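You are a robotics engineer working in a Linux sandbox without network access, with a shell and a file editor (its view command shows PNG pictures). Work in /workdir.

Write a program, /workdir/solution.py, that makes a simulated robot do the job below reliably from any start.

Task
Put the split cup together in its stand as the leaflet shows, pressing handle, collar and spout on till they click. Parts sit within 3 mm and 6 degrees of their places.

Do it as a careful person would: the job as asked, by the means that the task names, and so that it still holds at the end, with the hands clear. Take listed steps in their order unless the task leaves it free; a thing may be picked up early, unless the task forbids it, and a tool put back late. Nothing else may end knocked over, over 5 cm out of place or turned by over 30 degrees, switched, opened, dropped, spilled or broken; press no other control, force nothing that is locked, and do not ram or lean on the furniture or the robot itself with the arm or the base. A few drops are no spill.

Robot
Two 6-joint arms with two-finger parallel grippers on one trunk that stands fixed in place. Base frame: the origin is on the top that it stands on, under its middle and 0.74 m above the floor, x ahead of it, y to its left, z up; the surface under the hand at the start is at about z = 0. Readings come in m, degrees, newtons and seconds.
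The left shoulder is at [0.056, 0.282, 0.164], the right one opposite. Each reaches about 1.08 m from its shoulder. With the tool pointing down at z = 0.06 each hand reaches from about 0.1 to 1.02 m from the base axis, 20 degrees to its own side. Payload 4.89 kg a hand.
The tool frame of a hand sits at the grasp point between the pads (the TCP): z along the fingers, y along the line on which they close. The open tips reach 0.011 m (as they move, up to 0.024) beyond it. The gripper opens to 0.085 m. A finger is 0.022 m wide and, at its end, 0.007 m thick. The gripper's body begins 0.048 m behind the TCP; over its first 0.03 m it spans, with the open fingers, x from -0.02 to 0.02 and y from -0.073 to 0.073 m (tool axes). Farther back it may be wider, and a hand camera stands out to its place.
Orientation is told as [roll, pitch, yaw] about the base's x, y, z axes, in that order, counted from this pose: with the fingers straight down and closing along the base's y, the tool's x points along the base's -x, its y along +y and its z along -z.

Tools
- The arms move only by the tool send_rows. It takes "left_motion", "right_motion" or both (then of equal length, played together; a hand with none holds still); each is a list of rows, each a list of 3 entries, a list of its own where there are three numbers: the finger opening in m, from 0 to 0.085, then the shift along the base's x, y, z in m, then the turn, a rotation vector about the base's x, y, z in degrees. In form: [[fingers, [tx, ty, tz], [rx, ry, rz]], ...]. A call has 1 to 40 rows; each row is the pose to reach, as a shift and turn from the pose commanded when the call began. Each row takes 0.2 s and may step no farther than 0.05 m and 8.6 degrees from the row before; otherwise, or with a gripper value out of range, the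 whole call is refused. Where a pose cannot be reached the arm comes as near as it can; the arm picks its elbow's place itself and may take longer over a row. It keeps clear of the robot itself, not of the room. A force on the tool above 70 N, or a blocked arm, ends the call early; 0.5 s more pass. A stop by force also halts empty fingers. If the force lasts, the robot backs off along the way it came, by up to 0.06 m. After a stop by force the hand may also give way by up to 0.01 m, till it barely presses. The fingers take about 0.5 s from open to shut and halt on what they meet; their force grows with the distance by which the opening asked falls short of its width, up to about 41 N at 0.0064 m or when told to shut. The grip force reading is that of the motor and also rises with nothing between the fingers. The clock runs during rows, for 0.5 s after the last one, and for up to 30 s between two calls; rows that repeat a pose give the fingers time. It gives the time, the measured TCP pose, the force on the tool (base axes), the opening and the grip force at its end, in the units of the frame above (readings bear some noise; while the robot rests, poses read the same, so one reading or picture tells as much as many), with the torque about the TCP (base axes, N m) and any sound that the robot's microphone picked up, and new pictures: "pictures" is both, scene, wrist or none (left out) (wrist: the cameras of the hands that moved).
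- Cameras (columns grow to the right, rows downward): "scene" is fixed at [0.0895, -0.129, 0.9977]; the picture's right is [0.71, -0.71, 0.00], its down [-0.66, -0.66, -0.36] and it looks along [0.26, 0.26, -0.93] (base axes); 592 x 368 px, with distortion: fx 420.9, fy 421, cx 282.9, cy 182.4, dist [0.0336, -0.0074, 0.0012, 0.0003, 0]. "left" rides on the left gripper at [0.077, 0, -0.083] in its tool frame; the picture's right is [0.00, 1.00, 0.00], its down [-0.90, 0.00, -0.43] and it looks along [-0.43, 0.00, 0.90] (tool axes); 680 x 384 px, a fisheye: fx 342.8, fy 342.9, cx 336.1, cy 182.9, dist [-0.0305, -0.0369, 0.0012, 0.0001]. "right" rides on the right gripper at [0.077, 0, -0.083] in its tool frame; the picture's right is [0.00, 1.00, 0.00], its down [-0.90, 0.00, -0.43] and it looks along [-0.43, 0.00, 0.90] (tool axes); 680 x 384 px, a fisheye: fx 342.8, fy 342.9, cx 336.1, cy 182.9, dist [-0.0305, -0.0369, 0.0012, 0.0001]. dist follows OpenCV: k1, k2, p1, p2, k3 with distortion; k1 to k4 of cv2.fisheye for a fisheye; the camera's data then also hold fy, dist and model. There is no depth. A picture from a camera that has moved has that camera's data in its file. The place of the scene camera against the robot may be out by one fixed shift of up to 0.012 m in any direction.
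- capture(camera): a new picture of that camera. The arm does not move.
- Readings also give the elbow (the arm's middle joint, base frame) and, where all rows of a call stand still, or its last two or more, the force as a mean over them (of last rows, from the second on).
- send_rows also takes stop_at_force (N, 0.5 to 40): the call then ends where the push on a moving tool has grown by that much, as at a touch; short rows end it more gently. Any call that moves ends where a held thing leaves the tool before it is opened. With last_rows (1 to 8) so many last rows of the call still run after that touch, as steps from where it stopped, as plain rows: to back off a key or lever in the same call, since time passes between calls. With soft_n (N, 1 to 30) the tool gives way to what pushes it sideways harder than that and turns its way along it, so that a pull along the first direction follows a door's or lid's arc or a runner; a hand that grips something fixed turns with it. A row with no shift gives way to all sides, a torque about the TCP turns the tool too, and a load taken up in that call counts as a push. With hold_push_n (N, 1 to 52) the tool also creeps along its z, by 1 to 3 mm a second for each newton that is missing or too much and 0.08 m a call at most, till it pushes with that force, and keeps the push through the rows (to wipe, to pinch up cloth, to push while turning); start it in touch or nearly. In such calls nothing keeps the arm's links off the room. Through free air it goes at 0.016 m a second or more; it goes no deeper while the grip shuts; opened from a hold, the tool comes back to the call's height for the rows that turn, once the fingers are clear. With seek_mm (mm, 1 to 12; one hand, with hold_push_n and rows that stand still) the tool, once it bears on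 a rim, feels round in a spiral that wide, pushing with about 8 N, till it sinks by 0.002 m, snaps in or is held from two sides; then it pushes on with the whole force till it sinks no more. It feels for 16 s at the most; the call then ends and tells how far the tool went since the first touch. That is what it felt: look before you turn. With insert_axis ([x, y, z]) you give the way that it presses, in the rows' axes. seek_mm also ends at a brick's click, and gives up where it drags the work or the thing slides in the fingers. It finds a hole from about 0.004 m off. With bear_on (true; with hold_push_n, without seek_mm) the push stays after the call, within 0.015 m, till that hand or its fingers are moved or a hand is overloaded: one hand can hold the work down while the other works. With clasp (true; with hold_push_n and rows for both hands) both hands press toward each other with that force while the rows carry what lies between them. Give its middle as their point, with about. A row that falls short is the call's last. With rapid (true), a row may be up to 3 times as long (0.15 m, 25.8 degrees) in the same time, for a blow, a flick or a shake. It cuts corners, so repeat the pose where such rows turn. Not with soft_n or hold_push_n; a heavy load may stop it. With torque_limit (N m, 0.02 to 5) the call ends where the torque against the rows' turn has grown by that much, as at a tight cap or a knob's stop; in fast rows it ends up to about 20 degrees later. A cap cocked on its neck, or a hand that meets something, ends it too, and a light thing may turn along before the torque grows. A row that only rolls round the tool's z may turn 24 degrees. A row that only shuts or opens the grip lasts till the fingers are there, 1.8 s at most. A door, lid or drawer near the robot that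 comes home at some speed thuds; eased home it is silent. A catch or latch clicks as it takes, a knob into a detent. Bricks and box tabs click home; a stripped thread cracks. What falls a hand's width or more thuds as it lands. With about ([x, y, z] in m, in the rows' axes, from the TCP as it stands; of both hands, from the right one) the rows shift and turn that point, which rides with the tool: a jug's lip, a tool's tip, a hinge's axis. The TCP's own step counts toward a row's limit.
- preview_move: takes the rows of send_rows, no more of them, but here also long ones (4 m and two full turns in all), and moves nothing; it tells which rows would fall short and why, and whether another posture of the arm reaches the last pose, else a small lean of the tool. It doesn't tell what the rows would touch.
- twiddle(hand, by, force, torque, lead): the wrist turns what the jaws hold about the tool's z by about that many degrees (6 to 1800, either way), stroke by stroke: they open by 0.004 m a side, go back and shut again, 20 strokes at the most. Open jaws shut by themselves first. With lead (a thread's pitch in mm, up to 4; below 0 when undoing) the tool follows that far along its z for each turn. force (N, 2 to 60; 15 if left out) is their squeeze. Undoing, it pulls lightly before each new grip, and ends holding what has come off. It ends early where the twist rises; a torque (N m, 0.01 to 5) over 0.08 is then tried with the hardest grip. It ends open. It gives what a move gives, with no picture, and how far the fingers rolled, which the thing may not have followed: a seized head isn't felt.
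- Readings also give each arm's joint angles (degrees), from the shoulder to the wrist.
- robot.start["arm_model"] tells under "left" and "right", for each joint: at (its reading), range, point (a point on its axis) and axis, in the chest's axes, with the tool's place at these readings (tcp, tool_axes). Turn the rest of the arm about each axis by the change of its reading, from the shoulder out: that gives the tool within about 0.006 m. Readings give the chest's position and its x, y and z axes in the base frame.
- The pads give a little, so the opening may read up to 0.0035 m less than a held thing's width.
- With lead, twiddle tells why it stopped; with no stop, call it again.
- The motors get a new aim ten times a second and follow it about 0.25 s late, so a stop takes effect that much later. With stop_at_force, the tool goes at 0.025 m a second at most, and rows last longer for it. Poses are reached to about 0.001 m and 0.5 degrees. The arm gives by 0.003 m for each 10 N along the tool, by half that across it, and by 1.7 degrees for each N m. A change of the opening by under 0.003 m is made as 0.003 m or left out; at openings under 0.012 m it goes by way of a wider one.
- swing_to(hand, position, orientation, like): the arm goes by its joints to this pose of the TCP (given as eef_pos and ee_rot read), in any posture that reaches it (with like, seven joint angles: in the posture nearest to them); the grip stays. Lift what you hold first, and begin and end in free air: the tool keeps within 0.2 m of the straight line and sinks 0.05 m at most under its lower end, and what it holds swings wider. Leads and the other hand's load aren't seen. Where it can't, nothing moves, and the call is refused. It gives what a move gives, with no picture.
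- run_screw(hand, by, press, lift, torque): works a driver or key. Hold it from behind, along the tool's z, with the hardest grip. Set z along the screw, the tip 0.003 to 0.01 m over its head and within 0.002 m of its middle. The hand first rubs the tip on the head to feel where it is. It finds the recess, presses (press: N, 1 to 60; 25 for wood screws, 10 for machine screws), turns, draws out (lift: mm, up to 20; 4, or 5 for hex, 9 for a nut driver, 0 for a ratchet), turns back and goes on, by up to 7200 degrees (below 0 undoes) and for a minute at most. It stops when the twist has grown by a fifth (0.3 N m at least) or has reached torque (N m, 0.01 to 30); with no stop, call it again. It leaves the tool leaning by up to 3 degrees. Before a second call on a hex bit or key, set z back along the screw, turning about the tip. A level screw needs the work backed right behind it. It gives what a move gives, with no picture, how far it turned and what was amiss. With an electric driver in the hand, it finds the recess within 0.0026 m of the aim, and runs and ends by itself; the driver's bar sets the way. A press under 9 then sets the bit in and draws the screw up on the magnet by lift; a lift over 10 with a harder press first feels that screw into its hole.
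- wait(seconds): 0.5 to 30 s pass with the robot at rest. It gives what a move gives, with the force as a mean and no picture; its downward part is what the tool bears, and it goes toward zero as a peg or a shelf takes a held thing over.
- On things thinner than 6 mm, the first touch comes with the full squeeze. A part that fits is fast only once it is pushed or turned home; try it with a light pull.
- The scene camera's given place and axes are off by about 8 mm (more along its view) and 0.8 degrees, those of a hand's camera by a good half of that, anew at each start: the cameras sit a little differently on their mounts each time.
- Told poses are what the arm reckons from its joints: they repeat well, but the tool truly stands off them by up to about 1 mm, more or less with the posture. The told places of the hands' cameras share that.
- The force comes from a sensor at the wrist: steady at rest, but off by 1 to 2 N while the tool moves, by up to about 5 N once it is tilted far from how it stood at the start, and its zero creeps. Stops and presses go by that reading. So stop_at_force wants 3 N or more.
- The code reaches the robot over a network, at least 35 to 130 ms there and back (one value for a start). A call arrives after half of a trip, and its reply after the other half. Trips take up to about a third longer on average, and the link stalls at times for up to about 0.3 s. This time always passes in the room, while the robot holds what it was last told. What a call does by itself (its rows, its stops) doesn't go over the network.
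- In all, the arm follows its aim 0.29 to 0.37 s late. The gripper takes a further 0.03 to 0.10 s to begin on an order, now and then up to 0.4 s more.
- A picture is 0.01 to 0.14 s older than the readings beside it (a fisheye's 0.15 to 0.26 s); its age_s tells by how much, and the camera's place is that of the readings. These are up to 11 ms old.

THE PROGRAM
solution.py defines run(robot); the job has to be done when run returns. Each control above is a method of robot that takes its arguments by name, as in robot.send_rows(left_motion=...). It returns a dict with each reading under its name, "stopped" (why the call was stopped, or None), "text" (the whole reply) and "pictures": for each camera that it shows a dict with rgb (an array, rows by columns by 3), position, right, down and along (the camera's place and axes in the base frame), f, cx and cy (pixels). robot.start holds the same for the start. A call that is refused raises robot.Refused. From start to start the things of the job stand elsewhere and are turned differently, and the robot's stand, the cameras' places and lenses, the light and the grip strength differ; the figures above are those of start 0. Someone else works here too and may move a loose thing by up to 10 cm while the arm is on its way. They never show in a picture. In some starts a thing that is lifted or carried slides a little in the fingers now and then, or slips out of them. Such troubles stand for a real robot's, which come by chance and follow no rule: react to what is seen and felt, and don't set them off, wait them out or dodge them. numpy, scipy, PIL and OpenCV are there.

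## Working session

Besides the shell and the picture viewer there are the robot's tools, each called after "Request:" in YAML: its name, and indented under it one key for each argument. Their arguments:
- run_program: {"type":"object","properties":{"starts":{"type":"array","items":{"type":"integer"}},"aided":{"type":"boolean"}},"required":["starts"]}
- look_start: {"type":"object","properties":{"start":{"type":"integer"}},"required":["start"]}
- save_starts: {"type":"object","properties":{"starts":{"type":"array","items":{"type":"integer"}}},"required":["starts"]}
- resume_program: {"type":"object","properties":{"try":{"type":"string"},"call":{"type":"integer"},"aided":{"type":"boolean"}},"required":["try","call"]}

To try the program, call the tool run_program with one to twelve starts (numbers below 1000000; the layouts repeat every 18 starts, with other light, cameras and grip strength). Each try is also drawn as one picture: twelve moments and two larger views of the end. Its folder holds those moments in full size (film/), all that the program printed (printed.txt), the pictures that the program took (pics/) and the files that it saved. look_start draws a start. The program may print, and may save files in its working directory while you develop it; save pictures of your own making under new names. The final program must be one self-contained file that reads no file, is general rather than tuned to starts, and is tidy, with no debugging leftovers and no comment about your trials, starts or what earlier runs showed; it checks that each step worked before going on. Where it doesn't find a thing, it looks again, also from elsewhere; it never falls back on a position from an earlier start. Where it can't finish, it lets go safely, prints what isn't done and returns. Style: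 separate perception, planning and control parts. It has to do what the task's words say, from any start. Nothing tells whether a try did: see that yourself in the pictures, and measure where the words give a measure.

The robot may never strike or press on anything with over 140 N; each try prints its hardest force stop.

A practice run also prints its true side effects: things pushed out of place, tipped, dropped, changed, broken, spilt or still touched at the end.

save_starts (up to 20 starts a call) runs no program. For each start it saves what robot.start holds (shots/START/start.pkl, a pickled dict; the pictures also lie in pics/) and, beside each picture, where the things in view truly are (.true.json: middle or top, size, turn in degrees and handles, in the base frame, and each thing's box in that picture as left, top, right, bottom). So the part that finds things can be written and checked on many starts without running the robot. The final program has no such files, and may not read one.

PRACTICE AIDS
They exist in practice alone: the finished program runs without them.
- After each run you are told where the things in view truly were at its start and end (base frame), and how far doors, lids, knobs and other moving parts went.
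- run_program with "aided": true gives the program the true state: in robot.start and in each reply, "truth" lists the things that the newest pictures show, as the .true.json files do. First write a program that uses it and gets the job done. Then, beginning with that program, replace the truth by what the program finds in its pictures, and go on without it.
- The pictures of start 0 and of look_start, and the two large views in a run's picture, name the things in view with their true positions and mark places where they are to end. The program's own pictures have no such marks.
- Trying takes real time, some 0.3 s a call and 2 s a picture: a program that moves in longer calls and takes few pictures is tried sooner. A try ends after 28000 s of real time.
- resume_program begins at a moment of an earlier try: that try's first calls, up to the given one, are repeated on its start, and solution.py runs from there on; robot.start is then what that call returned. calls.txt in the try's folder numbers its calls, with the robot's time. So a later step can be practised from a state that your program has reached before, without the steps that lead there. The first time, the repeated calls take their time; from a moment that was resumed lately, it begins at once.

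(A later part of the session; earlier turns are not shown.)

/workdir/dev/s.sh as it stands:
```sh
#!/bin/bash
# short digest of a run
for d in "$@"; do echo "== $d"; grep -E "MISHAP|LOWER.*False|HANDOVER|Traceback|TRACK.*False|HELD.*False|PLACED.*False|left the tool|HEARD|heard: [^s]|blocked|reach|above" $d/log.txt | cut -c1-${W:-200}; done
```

```bash
cd /workdir && W=260 dev/s.sh runs/018_*; cat /tmp/move.txt | cut -c1-300
```

```text
== runs/018_start37
MISHAP there is no clear way for the right arm
  #172 t=352.3 r n=14 g=0 d=[ 0.  0. 45.] r=0 {'stop_at_force': 35} -> [ 331.5 -269.1  130.2] F [0.4, -0.4, -0.1] gap 0.0/32.4 stopped in row 10 (right hand): the held thing left the tool
MISHAP the part slipped out of the fingers
HANDOVER
  #329 t=692.4 l n=10 g=21 d=[-0. -1. 50.] r=0  -> [344.5 112.3 170. ] F [0.1, -0.4, -1.0] gap 20.6/0.1 stopped in row 6 (left hand): the held thing left the tool
== runs/018_start40
MISHAP there is no clear way for the right arm
MISHAP there is no clear way for the right arm
MISHAP there is no clear way for the right arm
MISHAP there is no clear way for the right arm
  #269 t=552.5 l n=10 g=72 d=[-0.1  0.3 50. ] r=0  -> [293.   60.7 141.4] F [-0.7, -0.8, -0.2] gap 72.2/0.1 stopped in row 5 (left hand): the held thing left the tool
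== runs/018_start41
MISHAP there is no clear way for the right arm
MISHAP there is no clear way for the right arm
MISHAP there is no clear way for the right arm
MISHAP there is no clear way for the right arm
MISHAP the fingers did not get hold of the collar
  #282 t=584.1 l n=10 g=72 d=[-0.1  0.2 50. ] r=0  -> [293.4  59.2 143. ] F [-0.5, -0.7, -0.4] gap 72.4/0.1 stopped in row 4 (left hand): the held thing left the tool
  #317 t=653.6 l n=10 g=21 d=[-0.1 -0.6 50. ] r=0  -> [292.6 112.  169.3] F [-0.7, -0.7, 0.0] gap 20.9/0.1 stopped in row 6 (left hand): the held thing left the tool
0 L0 ok 16s lid moved to [ 0.507 -0.043  0.025]  {'HO-han': 1}
1 L1 ok 14s handle moved to [0.158 0.324 0.009]  {'HO-han': 1}
2 L2 ok 18s lid moved to [ 0.499 -0.09   0.025]  {'HO-han': 1}
3 L3 ok 11s lid moved to [ 0.466 -0.085  0.025]  
4 L4 ok 19s collar moved to [0.443 0.235 0.017]  {'HO-han': 1}
5 L5 ok 33s collar moved to [0.321 0.213 0.017]  
6 L6 ok 38s handle moved to [0.155 0.192 0.009]  {'HO-han': 1}
7 L7 ok 15s lid moved to [ 0.44  -0.146  0.025]  
8 L8 ok 13s collar moved to [0.393 0.311 0.017]  
9 L9 ok 14s handle moved to [0.303 0.261 0.018]  {'HO-han': 1}
10 L10 ok 18s lid moved to [0.498 0.11  0.025]  
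11 L11 ok 14s cup moved to [0.316 0.293 0.049]  
12 L12 FAILED the collar could not be fitted 22s collar moved to [0.461 0.296 0.017] {'there is no way to take the collar.': 9} 
13 skip 'cup stand'
14 L14 ok 11s cup moved to [0.108 0.135 0.04 ]  {'HO-han': 1}
15 skip 'cup stand'
16 L16 ok 17s collar moved to [0.444 0.273 0.017]  {'HO-han': 1}
17 L17 ok 13s collar moved to [0.418 0.203 0.017]  
18 L0 ok 11s lid moved to [0.467 0.143 0.025]  {'HO-han': 1}
19 L1 ok 10s collar moved to [0.394 0.207 0.017]  {'HO-han': 1}
20 L2 ok 28s lid moved to [ 0.448 -0.085  0.025]  {'HO-han': 1}
21 L3 ok 14s handle moved to [0.386 0.385 0.018]  {'HO-han': 1}
22 L4 ok 16s lid moved to [ 0.417 -0.042  0.025]  {'HO-han': 1}
23 L5 ok 9s cup moved to [0.276 0.292 0.049]  
24 L6 ok 16s handle moved to [0.138 0.12  0.009]  
25 L7 ok 11s collar moved to [0.41  0.137 0.017]  
26 L8 ok 11s lid moved to [0.489 0.161 0.025]  
27 L9 ok 12s cup moved to [0.205 0.117 0.049]  {'HO-han': 1}
28 L10 ok 13s collar moved to [0.484 0.136 0.017]  
29 L11 ok 15s lid moved to [ 0.416 -0.073  0.025]  
30 L12 ok 16s cup moved to [0.306 0.223 0.049]  
31 skip 'cup stand'
32 L14 ok 16s lid moved to [ 0.462 -0.089  0.025]  {'HO-han': 1}
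33 skip 'cup stand'
34 L16 ok 17s cup moved to [0.196 0.322 0.049]  {'HO-han': 1}
35 L17 ok 13s cup moved to [0.277 0.154 0.049]  
```

View /workdir/runs/018_start37/film.png

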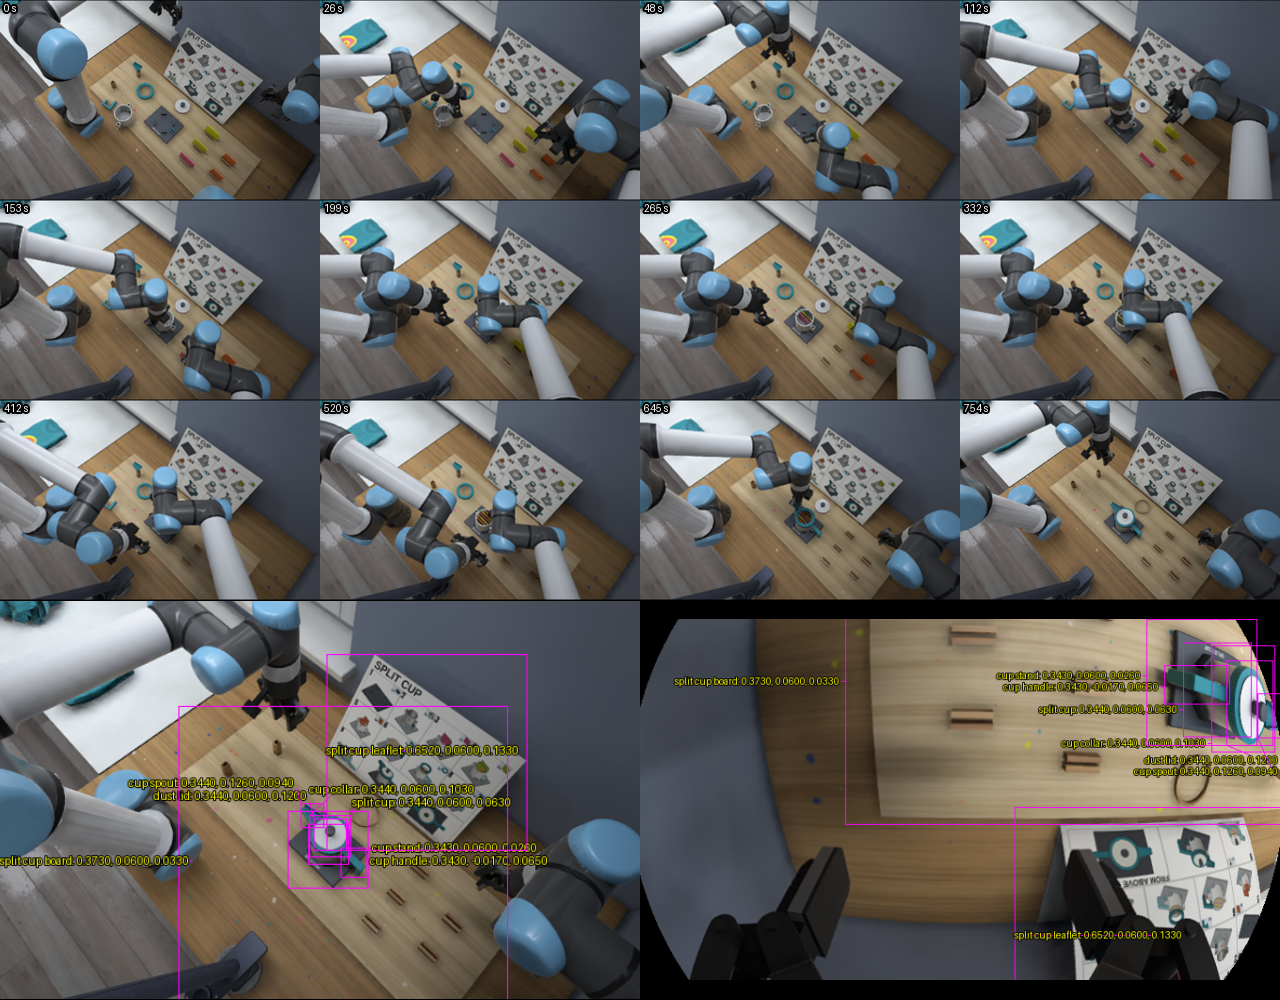

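```bash
cd /workdir && (OMP_NUM_THREADS=1 nohup python3 dev/emu.py drop 0 72 > /tmp/drop.txt 2>&1 &); grep -n -B12 -A22 "did not get hold" runs/018_start41/log.txt | cut -c1-260; echo; grep -n -B6 -A22 "slipped out" runs/018_start37/log.txt | cut -c1-260; cat dev/why.py
```

```text
211-  #230 t=470.2 l n=10 g=0 d=[-0.1  0.2 50. ] r=0  -> [293.   -0.8 153.2] F [-0.2, -0.2, -0.8] gap 0.0/34.8 
212-  #231 t=472.1 l n=6 g=0 d=[ 1.   0.2 14.6] r=0  -> [294.4   0.2 167.8] F [-0.1, -0.6, 0.1] gap 0.0/34.7 
213-PLACED v[55, 56] True handle [294.4 3.0 58.8] rpy [  0.9   0.4 -90.2] sup 0.80 ev 144 vs truth [ 0.3 -0.6 -0.2] tilt 0
214-  #235 t=479.6 l n=22 g=24 d=[103.1 176.7  -6.7] r=120  -> [397.4 177.  160.6] F [-0.1, -1.0, 0.0] gap 23.9/0.0 
215-  #236 t=483.1 l n=14 g=24 d=[ 14.7  86.4 -69.9] r=58  -> [412.4 263.   90.8] F [-0.1, -0.5, 0.5] gap 23.9/0.2 
216-PLAN collar 0.7s ('left', 'grasp', '[0.0 40.4 33.0] rpy [180.   0. 180.]', 'w', 15.0, 'lean 0')
217-TRACK v57 True collar [409.7 222.3 8.5] rpy [ 0.   0.5 -1.3] sup 0.87 ev 707 vs truth [-0.3  0.3 -0.5] tilt 0
218-  #239 t=486.9 l n=7 g=24 d=[ -1.1  -0.3 -21.5] r=1  -> [411.3 262.3  69.6] F [-0.1, -0.1, 0.7] gap 23.9/0.1 
219-  #240 t=489.6 l n=10 g=24 d=[ -0.3   0.1 -28. ] r=0 {'stop_at_force': 8} -> [410.7 262.4  41.5] F [-0.1, -0.6, 0.6] gap 23.9/0.1 
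220-  #241 t=491.1 l n=3 g=0 d=[0. 0. 0.] r=0  -> [410.8 262.3  41.4] F [-0.7, -0.3, 0.5] gap 0.0/33.9 
221-  #242 t=492.6 l n=3 g=24 d=[0. 0. 0.] r=0  -> [410.8 262.3  41.4] F [-0.6, -0.6, 0.5] gap 23.9/0.0 
222-  #243 t=495.2 l n=10 g=24 d=[ 0.4 -0.1 50. ] r=0  -> [410.8 262.5  92. ] F [-0.2, -0.6, 0.1] gap 23.9/0.0 
223:MISHAP the fingers did not get hold of the collar
224-  #245 t=499.1 l n=10 g=24 d=[  9.   22.7 178.4] r=1  -> [419.9 285.3 269.9] F [-0.3, -0.6, -0.1] gap 23.9/0.1 
225-  #246 t=503.5 r n=18 g=85 d=[ 152.6 -112.1   47.7] r=84  -> [ 420.  -285.1  270. ] F [-0.8, -0.1, -0.6] gap 84.8/0.0 
226-  #247 t=505.9 l n=8 g=24 d=[ 20.8 -65.7 -16. ] r=26  -> [441.  219.8 254. ] F [1.3, -0.2, -0.7] gap 23.9/0.0 
227-  #248 t=507.6 l n=3 g=85 d=[0. 0. 0.] r=0  -> [441.  219.8 254. ] F [1.1, 0.0, -0.8] gap 85.3/0.1 
228-  #251 t=511.5 l n=10 g=85 d=[-117.    -1.2  -77.3] r=35  -> [324.2 218.7 176.7] F [-0.3, -0.7, 0.2] gap 85.3/0.0 
229-  #254 t=516.2 l n=14 g=85 d=[39.5 76.1 -0. ] r=60  -> [364.  294.7 176.3] F [-1.1, -0.5, 0.0] gap 85.3/0.0 
230-FIND v[58, 59, 60] 12.4s collar ['collar [345.9 280.7 7.9] rpy [-0.6 -0.2  0. ] sup 0.85 ev 745 vs truth [-0.1  0.8 -1.1] tilt 0']
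231-  #257 t=532.4 l n=8 g=24 d=[-53.1 -33.3 -85.6] r=9  -> [310.1 261.2  91.6] F [-0.4, -0.7, 0.3] gap 23.7/0.1 
232-PLAN collar 0.3s ('left', 'grasp', '[-35.0 -20.2 33.0] rpy [180.   0. 120.]', 'w', 15.0, 'lean 1')
233-TRACK v61 True collar [346.1 280.9 8.5] rpy [0.2 0.5 0.4] sup 0.83 ev 964 vs truth [ 0.1  0.9 -0.5] tilt 0
234-  #260 t=536.1 l n=7 g=24 d=[  1.3  -1.  -21.5] r=1  -> [311.6 260.2  69.6] F [-0.3, -0.6, 0.7] gap 23.7/0.0 
235-  #261 t=538.8 l n=10 g=24 d=[ -0.2   0.1 -28. ] r=0 {'stop_at_force': 8} -> [311.5 260.2  41.5] F [-0.4, -0.1, 0.2] gap 23.7/0.1 
236-  #262 t=540.3 l n=3 g=0 d=[0. 0. 0.] r=0  -> [311.5 260.2  41.5] F [-0.6, -0.2, 0.5] gap 15.3/42.1 
237-  #263 t=543.8 l n=14 g=0 d=[ 0.  0. 45.] r=0 {'stop_at_force': 35} -> [311.1 260.1  86. ] F [-0.5, -0.6, -0.5] gap 15.3/42.8 
238-SEAT [292.8 59.7 95.1] rpy [-0.1 -0.2  1. ] lean 0
239-  #264 t=547.5 l n=14 g=0 d=[ -53.3 -221.3   64.6] r=1  -> [258.   39.4 151.4] F [-0.4, -0.4, 0.3] gap 15.3/42.9 
240-WATCH 0.1s 11 [array([ 14.15, -17.03, 125.28, 108.29,  61.39, -89.49])]
241-  #265 t=552.6 r n=21 g=85 d=[-83.7 192.4 -34.6] r=106  -> [336.2 -92.7 235. ] F [0.4, -0.7, -2.2] gap 84.8/0.0 
242-HELD v[62, 63] True collar [0.2 40.2 32.5] rpy [-180.    -0.1  120.1] sup 0.66 ev 274 vs truth [ 0.4  0.2 -0.3] tilt 0 at [292.3 60.2 118.7] rpy [0.  0.4 0.6] mate [293.1 59.4 23.2] rpy [ -0.1   0.  -89.9] 0.53 4.0s
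243-  #269 t=559.8 l n=6 g=0 d=[ 0.7 -0.5 -9.5] r=0  -> [259.   39.1 141.7] F [-0.5, -0.5, 0.1] gap 15.3/43.0 
244-HELD v[64, 65] True collar [0.1 40.1 32.6] rpy [180.   -0.  120.1] sup 0.64 ev 260 vs truth [0.4 0.6 0.1] tilt 0 at [293.3 59.6 109.1] rpy [-0.   0.3  0.6] mate [293.1 59.4 23.2] rpy [ -0.    0.  -89.9] 0.52 0.9s
245-  #273 t=563.6 l n=5 g=0 d=[-0.1 -0.  -2.9] r=0  -> [259.   39.  138.6] F [-0.6, -0.4, 0.0] gap 15.3/43.0 

149-PLAN short divider 0.2s ('right', 'grasp', '[0.0 0.0 83.3] rpy [180.   0. 180.]', 'w', 3.0, 'lean 3')
150-TRACK v43 True short divider [328.6 -272.0 9.6] rpy [ 2.2  1.7 90.2] sup 0.86 ev 345 vs truth [ 0.1 -0.9  0. ] tilt 2
151-  #169 t=345.7 r n=7 g=12 d=[ -0.2  -0.5 -22.4] r=0  -> [ 333.2 -268.7  121.2] F [-0.6, -0.3, -0.2] gap 11.9/0.1 
152-  #170 t=348.4 r n=10 g=12 d=[ -1.2  -0.8 -28.1] r=0 {'stop_at_force': 8} -> [ 331.5 -269.3   93.3] F [0.2, -0.2, 1.0] gap 11.9/0.0 
153-  #171 t=349.9 r n=3 g=0 d=[0. 0. 0.] r=0  -> [ 331.5 -269.3   93.3] F [-0.2, -0.6, 0.8] gap 2.8/34.5 
154-  #172 t=352.3 r n=14 g=0 d=[ 0.  0. 45.] r=0 {'stop_at_force': 35} -> [ 331.5 -269.1  130.2] F [0.4, -0.4, -0.1] gap 0.0/32.4 stopped in row 10 (right hand): the held thing left the tool
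155:MISHAP the part slipped out of the fingers
156-  #174 t=354.9 r n=3 g=12 d=[0. 0. 0.] r=0  -> [ 331.4 -269.2  130.2] F [0.4, -0.3, -0.4] gap 11.9/0.2 
157-  #175 t=358.1 l n=12 g=85 d=[205.8 142.4  -1. ] r=42  -> [419.8 285.2 269.6] F [-0.2, -1.3, -0.2] gap 85.1/0.2 
158-  #176 t=362.7 r n=19 g=12 d=[ 88.7 -16.  139.8] r=90  -> [ 420.4 -285.3  270.3] F [-0.1, 0.0, -0.1] gap 11.9/0.0 
159-  #177 t=366.2 r n=14 g=12 d=[-72.7  43.7 -17.4] r=63  -> [ 347.3 -241.5  252.7] F [2.1, 0.2, 0.5] gap 11.9/0.0 
160-  #178 t=367.9 r n=3 g=85 d=[0. 0. 0.] r=0  -> [ 347.3 -241.5  252.7] F [2.8, 0.0, 0.5] gap 85.1/0.1 
161-  #181 t=372.0 r n=10 g=85 d=[ -59.9 -100.   -75.2] r=35  -> [ 287.9 -341.5  177.3] F [-1.0, 0.2, -0.2] gap 85.1/0.1 
162-  #184 t=376.7 r n=14 g=85 d=[-40.4  72.    0.1] r=60  -> [ 247.4 -269.3  177.3] F [-0.5, -0.4, -0.7] gap 85.1/0.1 
163-FIND v[44, 45, 46] 8.3s short divider ['short divider [328.1 -272.8 9.1] rpy [ -4.6   0.3 -89.5] sup 0.93 ev 272 vs truth [ 1.1  0.  -0.5] tilt 5']
164-  #187 t=390.9 r n=19 g=12 d=[ 91.5  -4.  -35.4] r=93  -> [ 338.4 -273.7  141.7] F [0.0, 0.5, -0.4] gap 12.3/0.1 
165-PLAN short divider 0.2s ('right', 'grasp', '[0.0 0.0 83.3] rpy [180.   0.   0.]', 'w', 3.0, 'lean 5')
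166-TRACK v47 True short divider [327.6 -273.3 9.5] rpy [ -4.8   0.  -89.8] sup 0.93 ev 372 vs truth [ 0.8 -0.3 -0.2] tilt 5
167-  #190 t=394.3 r n=7 g=12 d=[ -1.6   0.3 -21.5] r=0  -> [ 337.  -273.3  121. ] F [-0.3, 0.5, 0.5] gap 12.3/0.0 
168-  #191 t=397.0 r n=10 g=12 d=[ -2.4   0.  -28.1] r=0 {'stop_at_force': 8} -> [ 334.7 -273.5   92.9] F [-0.3, 0.6, 1.1] gap 12.3/0.1 
169-  #192 t=398.5 r n=3 g=0 d=[0. 0. 0.] r=0  -> [ 334.7 -273.5   92.9] F [-0.5, 0.6, 0.9] gap 2.8/34.4 
170-  #193 t=402.0 r n=14 g=0 d=[ 0.  0. 45.] r=0 {'stop_at_force': 35} -> [ 334.3 -273.5  137.3] F [0.2, -0.6, -0.1] gap 2.8/34.4 
171-SEAT [317.5 60.6 27.1] rpy [  0.   -0.  -90.5] lean 0
172-  #194 t=406.4 r n=17 g=0 d=[-17.1 334.   63.8] r=5  -> [317.1  60.3 201.7] F [-0.4, 0.8, -0.6] gap 2.8/34.6 
173-WATCH 0.1s 11 [array([ 70.95, -15.4 , 120.5 , 111.93, 117.61,  75.21])]
174-  #195 t=410.8 l n=17 g=85 d=[-253.  -241.2    0.7] r=29  -> [166.6  43.7 270.7] F [-1.9, 0.4, 0.3] gap 85.1/0.0 
175-HELD v[48, 49] True short divider [-0.1 0.4 83.5] rpy [-180.     0.1   -0.5] sup 0.62 ev 113 vs truth [-0.3  0.5 -0.4] tilt 0 at [316.7 60.6 118.1] rpy [  0.    0.1 -90. ] mate [343.1 60.5 23.1] rpy [ -0.    0.  -90.2] 0.68 2.3s
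176-  #199 t=416.3 r n=6 g=0 d=[ 0.2 -0.1 -8.9] r=0  -> [317.6  60.8 192.8] F [0.3, -0.9, 0.7] gap 2.8/34.8 
177-HELD v[50, 51] True short divider [0.4 0.5 83.7] rpy [-179.9    0.3   -0.5] sup 0.71 ev 151 vs truth [ 0.  -0.4 -0.4] tilt 0 at [317.1 60.6 109.1] rpy [  0.1  -0.1 -90.5] mate [343.1 60.5 23.0] rpy [  0.    0.  -90.4] 0.65 0.7s
import builtins; _p=builtins.print
print=lambda *a,**k:_p(*a,**{**k,"file":sys.stderr})
def why(P,hand,j,bodies):
    arm=P.arms[hand]; c=arm.balls(j); L=(arm.link>0)&(arm.link<6); out=[]
    if arm.self_clearance(c)<-SLACK: out.append('fold')
    for b in bodies:
        for i,s in enumerate(b.shape.solids):
            d=s.distance(carry(inverse(b.pose),c[L]))-arm.radii[L]
            if d.min()<0: out.append((b.kind,i,int(arm.link[L][d.argmin()]),round(d.min()*1e3)))
    return out
def whyroute(P,hand,goal,oj):
    d=P.driver; arm=P.arms[hand]; o=OTHER[hand]; start=d.joints(hand); gap,load=max(d.gap(hand),d.opening[hand]),P.scene.load(hand)
    B=P.scene.bodies()+hand_bodies(P.arms[o].tool(oj),d.gap(o),P.scene.load(o)); room=lambda j:clearances(hand_bodies(arm.tool(j),gap,load),B)
    def bad(j,m): return why(P,hand,j,B)+([] if P.arms_gap(hand,j,oj,True)>0 else ['arms'])+[('room',B[k].kind,round(room(j)[k]*1e3,1),round(m[k]*1e3,1)) for k in np.flatnonzero(room(j)<m)]
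    m=np.minimum(room(start),room(goal)); m=np.minimum(.7*m,m-MM)
    print(' ',hand,'start',start.round(0),bad(start,0*m),'goal',goal.round(0),arm.tool(goal)[:3,3],bad(goal,0*m),'other',oj.round(0))
    for h in (.13,.17):
        up,down=([j,*P.climb(hand,j,gap,load,h)] for j in(start,goal))
        if not(up and down): print('   climb',h,bool(up),bool(down)); continue
        path=up[1:]+P.swing([up[-1],down[-1]])+down[-2::-1]; b=[(k,bad(j,m)) for k,j in enumerate(path) if bad(j,m)]; print('   ',h,len(up),len(path),len(down),b[:1],b[-1:])
_t=Planner.trip
def trip(P,hand,goal,*later):
    r=_t(P,hand,goal,*later)
    if r is None and sys._getframe(2).f_code.co_name!='look_from':
        o=OTHER[hand]; R=[w for w in P.refuges[o] if all(P.arms_gap(hand,j,w)>0 for j in (goal,*later))]; print('refuges apart',len(R),sys._getframe(3).f_code.co_name)
        w=R[0] if R and not P.scene.load(o) else P.driver.joints(o)
        if P.route(o,w) is None: whyroute(P,o,w,P.driver.joints(hand))
        whyroute(P,hand,goal,w)
    return r
Planner.trip=trip
```

```bash
cd /workdir && for r in runs/018_*; do echo == $r; grep -E "^(FIND|STAND|PLACED)" $r/log.txt | cut -c1-220; done
```

```text
== runs/018_start37
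STAND stand [347.1 60.6 25.2] rpy [  0.2  -0.6 -90.6] sup 0.96 ev 280  {}
STAND stand [343.4 60.0 23.3] rpy [ -0.   0. -90.] sup 0.94 ev 2237  {'left': array([-0.12, -0.52,  0.21,  0.54, -6.08,  2.94]), 'right': array([ 0.09,  0.05, -0.57, -0.98, -0.26,  0.88])}
FIND v[0, 1, 2, 3, 4, 5, 6, 7] 10.5s cup ['cup [222.7 223.1 8.5] rpy [  -0.3   -0.1 -158.2] sup 0.82 ev 1352 vs truth [-0.2  0.9 -0.5] tilt 0']
FIND v[0, 1, 2, 3, 4, 5, 6, 7] 1.6s collar ['collar [405.6 263.0 7.9] rpy [-0.2  0.  -0.7] sup 0.83 ev 1639 vs truth [ 0.6  1.1 -1.1] tilt 0']
FIND v[0, 1, 2, 3, 4, 5, 6, 7] 5.2s handle ['handle [221.6 365.8 17.3] rpy [ 89.3  -0.1 -78.4] sup 0.81 ev 227 vs truth [-0.3  0.5 -0.6] tilt 90']
FIND v[0, 1, 2, 3, 4, 5, 6, 7] 3.8s spout ['spout [448.8 362.7 40.1] rpy [ -0.7  -0.8 -89.8] sup 0.64 ev 405 vs truth [ 1.2  2.6 -1.2] tilt 0']
FIND v[0, 1, 2, 3, 4, 5, 6, 7] 2.2s lid ['lid [483.7 60.2 10.3] rpy [0.1 0.5 1.1] sup 0.78 ev 910 vs truth [0.9 0.2 0. ] tilt 0']
FIND v[0, 1, 2, 3, 4, 5, 6, 7] 1.2s long divider ['long divider [283.0 -140.8 9.3] rpy [ 2.3  0.5 90. ] sup 0.78 ev 456 vs truth [ 0.6 -0.4 -0.2] tilt 2']
FIND v[0, 1, 2, 3, 4, 5, 6, 7] 1.8s medium divider ['medium divider [373.5 -140.2 9.3] rpy [ 2.2 -0.2 90.1] sup 0.88 ev 868 vs truth [ 1.  -0.3 -0.2] tilt 2']
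FIND v[0, 1, 2, 3, 4, 5, 6, 7] 1.1s medium divider ['medium divider [464.0 -140.4 9.6] rpy [ 2.  -0.1 90.2] sup 0.86 ev 879 vs truth [ 1.3 -0.5  0. ] tilt 2']
FIND v[0, 1, 2, 3, 4, 5, 6, 7] 1.2s short divider ['short divider [418.8 -271.2 9.7] rpy [ 1.9  0.4 89.8] sup 0.87 ev 519 vs truth [ 1.1 -0.9  0.2] tilt 2']
FIND v[0, 1, 2, 3, 4, 5, 6, 7] 0.6s short divider ['short divider [328.4 -272.2 10.0] rpy [ 2.1  1.7 90. ] sup 0.83 ev 333 vs truth [ 0.8 -1.   0.4] tilt 2']
PLACED v[13, 14] True cup [343.0 60.2 23.4] rpy [ -0.3  -0.1 -90. ] sup 0.76 ev 525 vs truth [0.2 0.2 0.4] tilt 0
PLACED v[20, 21] True long divider [343.9 60.3 26.6] rpy [  0.3  -0.4 -90. ] sup 0.75 ev 98 vs truth [ 0.8 -0.4 -0.9] tilt 0
PLACED v[27, 28] True medium divider [357.1 60.5 26.7] rpy [  0.5  -0.5 -90.6] sup 0.64 ev 81 vs truth [ 0.8 -0.2 -0.8] tilt 0
PLACED v[34, 35] True medium divider [332.2 60.6 26.8] rpy [  1.1  -0.2 -91.3] sup 0.65 ev 82 vs truth [ 1.5 -0.3 -0.7] tilt 0
PLACED v[41, 42] True short divider [369.9 59.3 26.8] rpy [  0.4  -1.1 -90.6] sup 0.50 ev 51 vs truth [ 0.6 -0.9 -0.7] tilt 0
FIND v[44, 45, 46] 8.3s short divider ['short divider [328.1 -272.8 9.1] rpy [ -4.6   0.3 -89.5] sup 0.93 ev 272 vs truth [ 1.1  0.  -0.5] tilt 5']
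PLACED v[52, 53] True short divider [318.3 61.1 26.9] rpy [  0.5   0.  -90.9] sup 0.51 ev 52 vs truth [ 0.  -0.9 -0.6] tilt 0
PLACED v[62, 63] True handle [342.8 4.0 58.7] rpy [ -0.8  -0.4 -91.9] sup 0.82 ev 134 vs truth [ 0.2 -0.5 -0. ] tilt 0
PLACED v[69, 70] True collar [343.6 60.4 94.7] rpy [ -0.1  -0.3 -90.1] sup 0.62 ev 348 vs truth [-0.4  0.5 -0.3] tilt 0
PLACED v[76, 77] True spout [344.6 117.5 58.2] rpy [  0.2   0.4 -90.8] sup 0.82 ev 258 vs truth [ 0.6  0.7 -0.9] tilt 0
PLACED v[83, 84] True lid [344.0 60.2 103.8] rpy [  0.5  -0.5 -90.3] sup 0.79 ev 284 vs truth [-0.1  0.3 -0.4] tilt 0
== runs/018_start40
STAND stand [289.8 61.5 28.5] rpy [  0.4   1.2 -90.4] sup 0.96 ev 298  {}
STAND stand [293.0 59.7 23.0] rpy [ -0.1   0.  -90.2] sup 0.93 ev 2243  {'left': array([ 0.11, -0.41, -0.21,  1.29,  3.66,  5.28]), 'right': array([-0.04,  0.32, -0.01,  0.75,  1.75,  6.23])}
FIND v[0, 1, 2, 3, 4, 5, 6, 7] 10.0s cup ['cup [199.2 219.8 8.2] rpy [  0.1  -0.1 170.7] sup 0.66 ev 1370 vs truth [ 0.2  0.8 -0.8] tilt 0']
FIND v[0, 1, 2, 3, 4, 5, 6, 7] 1.5s collar ['collar [415.1 266.3 7.3] rpy [ 0.  -0.2 -1.3] sup 0.80 ev 1301 vs truth [ 1.1  0.3 -1.7] tilt 0']
FIND v[0, 1, 2, 3, 4, 5, 6, 7] 4.5s handle ['handle [205.1 315.7 18.2] rpy [90.1 -0.1  2.8] sup 0.90 ev 234 vs truth [ 0.9 -0.4  0.2] tilt 90']
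FIND v[0, 1, 2, 3, 4, 5, 6, 7] 3.0s spout ['spout [399.7 362.8 39.2] rpy [ -0.5   0.1 -90.5] sup 0.62 ev 275 vs truth [ 2.1  2.2 -2. ] tilt 0']
FIND v[0, 1, 2, 3, 4, 5, 6, 7] 2.1s lid ['lid [433.2 59.4 10.3] rpy [0.1 1.  0.2] sup 0.75 ev 936 vs truth [ 0.4 -0.7  0. ] tilt 0']
FIND v[0, 1, 2, 3, 4, 5, 6, 7] 0.8s long divider ['long divider [232.1 -140.6 8.3] rpy [ 2.3 -0.2 89.9] sup 0.71 ev 539 vs truth [-0.4 -0.7 -1.3] tilt 2']
FIND v[0, 1, 2, 3, 4, 5, 6, 7] 1.0s medium divider ['medium divider [413.0 -141.5 9.8] rpy [ 1.9  0.4 89.9] sup 0.83 ev 780 vs truth [ 0.2 -1.2  0.3] tilt 2']
FIND v[0, 1, 2, 3, 4, 5, 6, 7] 1.0s medium divider ['medium divider [322.8 -141.1 9.3] rpy [ 2.1  0.1 90. ] sup 0.89 ev 846 vs truth [ 0.1 -1.  -0.2] tilt 2']
FIND v[0, 1, 2, 3, 4, 5, 6, 7] 1.1s short divider ['short divider [367.5 -271.6 9.8] rpy [ 2.   0.2 89.8] sup 0.78 ev 572 vs truth [-0.2 -1.5  0.3] tilt 2']
FIND v[0, 1, 2, 3, 4, 5, 6, 7] 0.7s short divider ['short divider [277.5 -272.4 8.8] rpy [ 2.1  0.3 90.2] sup 0.84 ev 416 vs truth [-0.2 -2.2 -0.8] tilt 2']
PLACED v[13, 14] True cup [293.1 60.7 23.0] rpy [ -0.    0.1 -90.7] sup 0.64 ev 435 vs truth [ 0.1 -0.4 -0. ] tilt 0
PLACED v[20, 21] True long divider [293.7 59.2 26.5] rpy [  0.5  -0.6 -91. ] sup 0.59 ev 78 vs truth [ 0.4 -1.4 -1. ] tilt 0
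PLACED v[27, 28] True medium divider [306.3 60.9 27.0] rpy [  0.6   0.6 -88.6] sup 0.57 ev 72 vs truth [-0.1 -0.5 -0.5] tilt 0
PLACED v[34, 35] True medium divider [280.7 59.9 26.5] rpy [  0.7  -0.1 -89.7] sup 0.67 ev 86 vs truth [ 0.3  0.  -1. ] tilt 0
PLACED v[41, 42] True short divider [319.1 59.5 26.8] rpy [  0.6  -1.3 -89.7] sup 0.44 ev 45 vs truth [-0.3 -1.6 -0.7] tilt 0
PLACED v[48, 49] True short divider [267.3 60.2 26.3] rpy [  0.6   0.5 -89.2] sup 0.49 ev 49 vs truth [-0.1  0.9 -1.2] tilt 0
PLACED v[59, 60] True handle [293.9 4.1 58.5] rpy [  0.3   0.7 -89.6] sup 0.81 ev 143 vs truth [-0.  -0.5 -0.6] tilt 0
PLACED v[66, 67] True collar [292.7 60.1 94.6] rpy [ -0.1  -0.  -89.6] sup 0.56 ev 332 vs truth [-0.3  0.1 -0.4] tilt 0
PLACED v[73, 74] True spout [292.7 115.6 58.0] rpy [ -0.3  -1.  -91.1] sup 0.84 ev 252 vs truth [ 0.1 -0.3 -1.3] tilt 0
PLACED v[80, 81] True lid [293.1 59.1 103.6] rpy [  0.8  -0.9 -90. ] sup 0.80 ev 265 vs truth [-0.1  0.4 -0.7] tilt 0
== runs/018_start41
STAND stand [288.9 56.7 25.4] rpy [  0.1   0.7 -90.4] sup 0.96 ev 298  {}
STAND stand [293.4 59.7 23.3] rpy [ -0.    0.  -90.1] sup 0.92 ev 2209  {'left': array([-0.16, -0.09, -0.42,  3.83,  1.91,  1.66]), 'right': array([ 0.09, -0.23, -0.07,  2.48, -1.24,  4.96])}
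FIND v[0, 1, 2, 3, 4, 5, 6, 7] 13.1s cup ['cup [221.6 234.7 8.5] rpy [  0.1   0.  -39. ] sup 0.76 ev 1551 vs truth [ 0.5  0.6 -0.5] tilt 0']
FIND v[0, 1, 2, 3, 4, 5, 6, 7] 1.6s collar ['collar [410.7 222.0 8.4] rpy [-0.4  0.1 -1.5] sup 0.85 ev 1697 vs truth [ 0.7  0.1 -0.6] tilt 0']
FIND v[0, 1, 2, 3, 4, 5, 6, 7] 4.3s handle ['handle [188.3 349.8 17.9] rpy [89.9 -0.5 12.5] sup 0.92 ev 182 vs truth [0.7 0.2 0.1] tilt 90']
FIND v[0, 1, 2, 3, 4, 5, 6, 7] 3.4s spout ['spout [399.0 362.6 40.3] rpy [ -0.6   0.3 -89.8] sup 0.63 ev 265 vs truth [ 1.4  1.9 -0.9] tilt 0']
FIND v[0, 1, 2, 3, 4, 5, 6, 7] 2.9s lid ['lid [433.4 59.6 10.9] rpy [ 0.1  1.3 -0.3] sup 0.76 ev 978 vs truth [ 0.8 -0.4  0.7] tilt 0']
FIND v[0, 1, 2, 3, 4, 5, 6, 7] 0.7s long divider ['long divider [232.8 -140.8 8.7] rpy [ 2.3 -0.  89.9] sup 0.74 ev 558 vs truth [ 0.3 -0.8 -0.8] tilt 2']
FIND v[0, 1, 2, 3, 4, 5, 6, 7] 1.4s medium divider ['medium divider [323.5 -141.3 9.6] rpy [ 2.1  0.3 90. ] sup 0.90 ev 859 vs truth [ 0.8 -1.1  0.1] tilt 2']
FIND v[0, 1, 2, 3, 4, 5, 6, 7] 0.9s medium divider ['medium divider [413.5 -141.1 10.3] rpy [ 2.   0.3 90. ] sup 0.85 ev 796 vs truth [ 0.8 -0.9  0.7] tilt 2']
FIND v[0, 1, 2, 3, 4, 5, 6, 7] 1.1s short divider ['short divider [368.4 -271.6 10.3] rpy [ 1.9  0.5 89.9] sup 0.85 ev 625 vs truth [ 0.7 -1.3  0.8] tilt 2']
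FIND v[0, 1, 2, 3, 4, 5, 6, 7] 0.7s short divider ['short divider [278.3 -272.0 9.0] rpy [ 2.2  0.1 90. ] sup 0.85 ev 433 vs truth [ 0.7 -2.  -0.6] tilt 2']
PLACED v[13, 14] True cup [293.1 59.4 23.3] rpy [  0.   -0.2 -89.8] sup 0.74 ev 512 vs truth [ 0.1 -0.4  0.3] tilt 0
PLACED v[20, 21] True long divider [293.0 60.2 26.8] rpy [  0.2  -0.3 -89.4] sup 0.44 ev 58 vs truth [-0.1  0.4 -0.7] tilt 0
PLACED v[27, 28] True medium divider [306.3 60.5 26.8] rpy [  0.3  -0.1 -89.1] sup 0.61 ev 77 vs truth [ 0.1  0.6 -0.7] tilt 0
PLACED v[34, 35] True medium divider [280.5 59.6 26.9] rpy [  0.9  -0.3 -88.9] sup 0.60 ev 75 vs truth [ 0.9 -0.2 -0.6] tilt 0
PLACED v[41, 42] True short divider [318.7 59.9 27.0] rpy [  0.4  -0.7 -89.1] sup 0.43 ev 43 vs truth [ 0.4 -1.7 -0.5] tilt 0
PLACED v[48, 49] True short divider [267.2 58.9 26.7] rpy [  0.4   0.5 -88.5] sup 0.54 ev 52 vs truth [ 0.9 -0.5 -0.8] tilt 0
PLACED v[55, 56] True handle [294.4 3.0 58.8] rpy [  0.9   0.4 -90.2] sup 0.80 ev 144 vs truth [ 0.3 -0.6 -0.2] tilt 0
FIND v[58, 59, 60] 12.4s collar ['collar [345.9 280.7 7.9] rpy [-0.6 -0.2  0. ] sup 0.85 ev 745 vs truth [-0.1  0.8 -1.1] tilt 0']
PLACED v[66, 67] True collar [293.3 59.5 94.8] rpy [  0.2   0.1 -89.6] sup 0.61 ev 360 vs truth [ 0.3  0.5 -0.2] tilt 0
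PLACED v[73, 74] True spout [292.6 115.6 58.4] rpy [ -0.7  -0.5 -90. ] sup 0.80 ev 234 vs truth [-0.   0.4 -0.9] tilt 0
PLACED v[80, 81] True lid [293.5 59.3 104.2] rpy [ -0.3   0.1 -89.9] sup 0.75 ev 270 vs truth [ 0.6  0.2 -0. ] tilt 0
```

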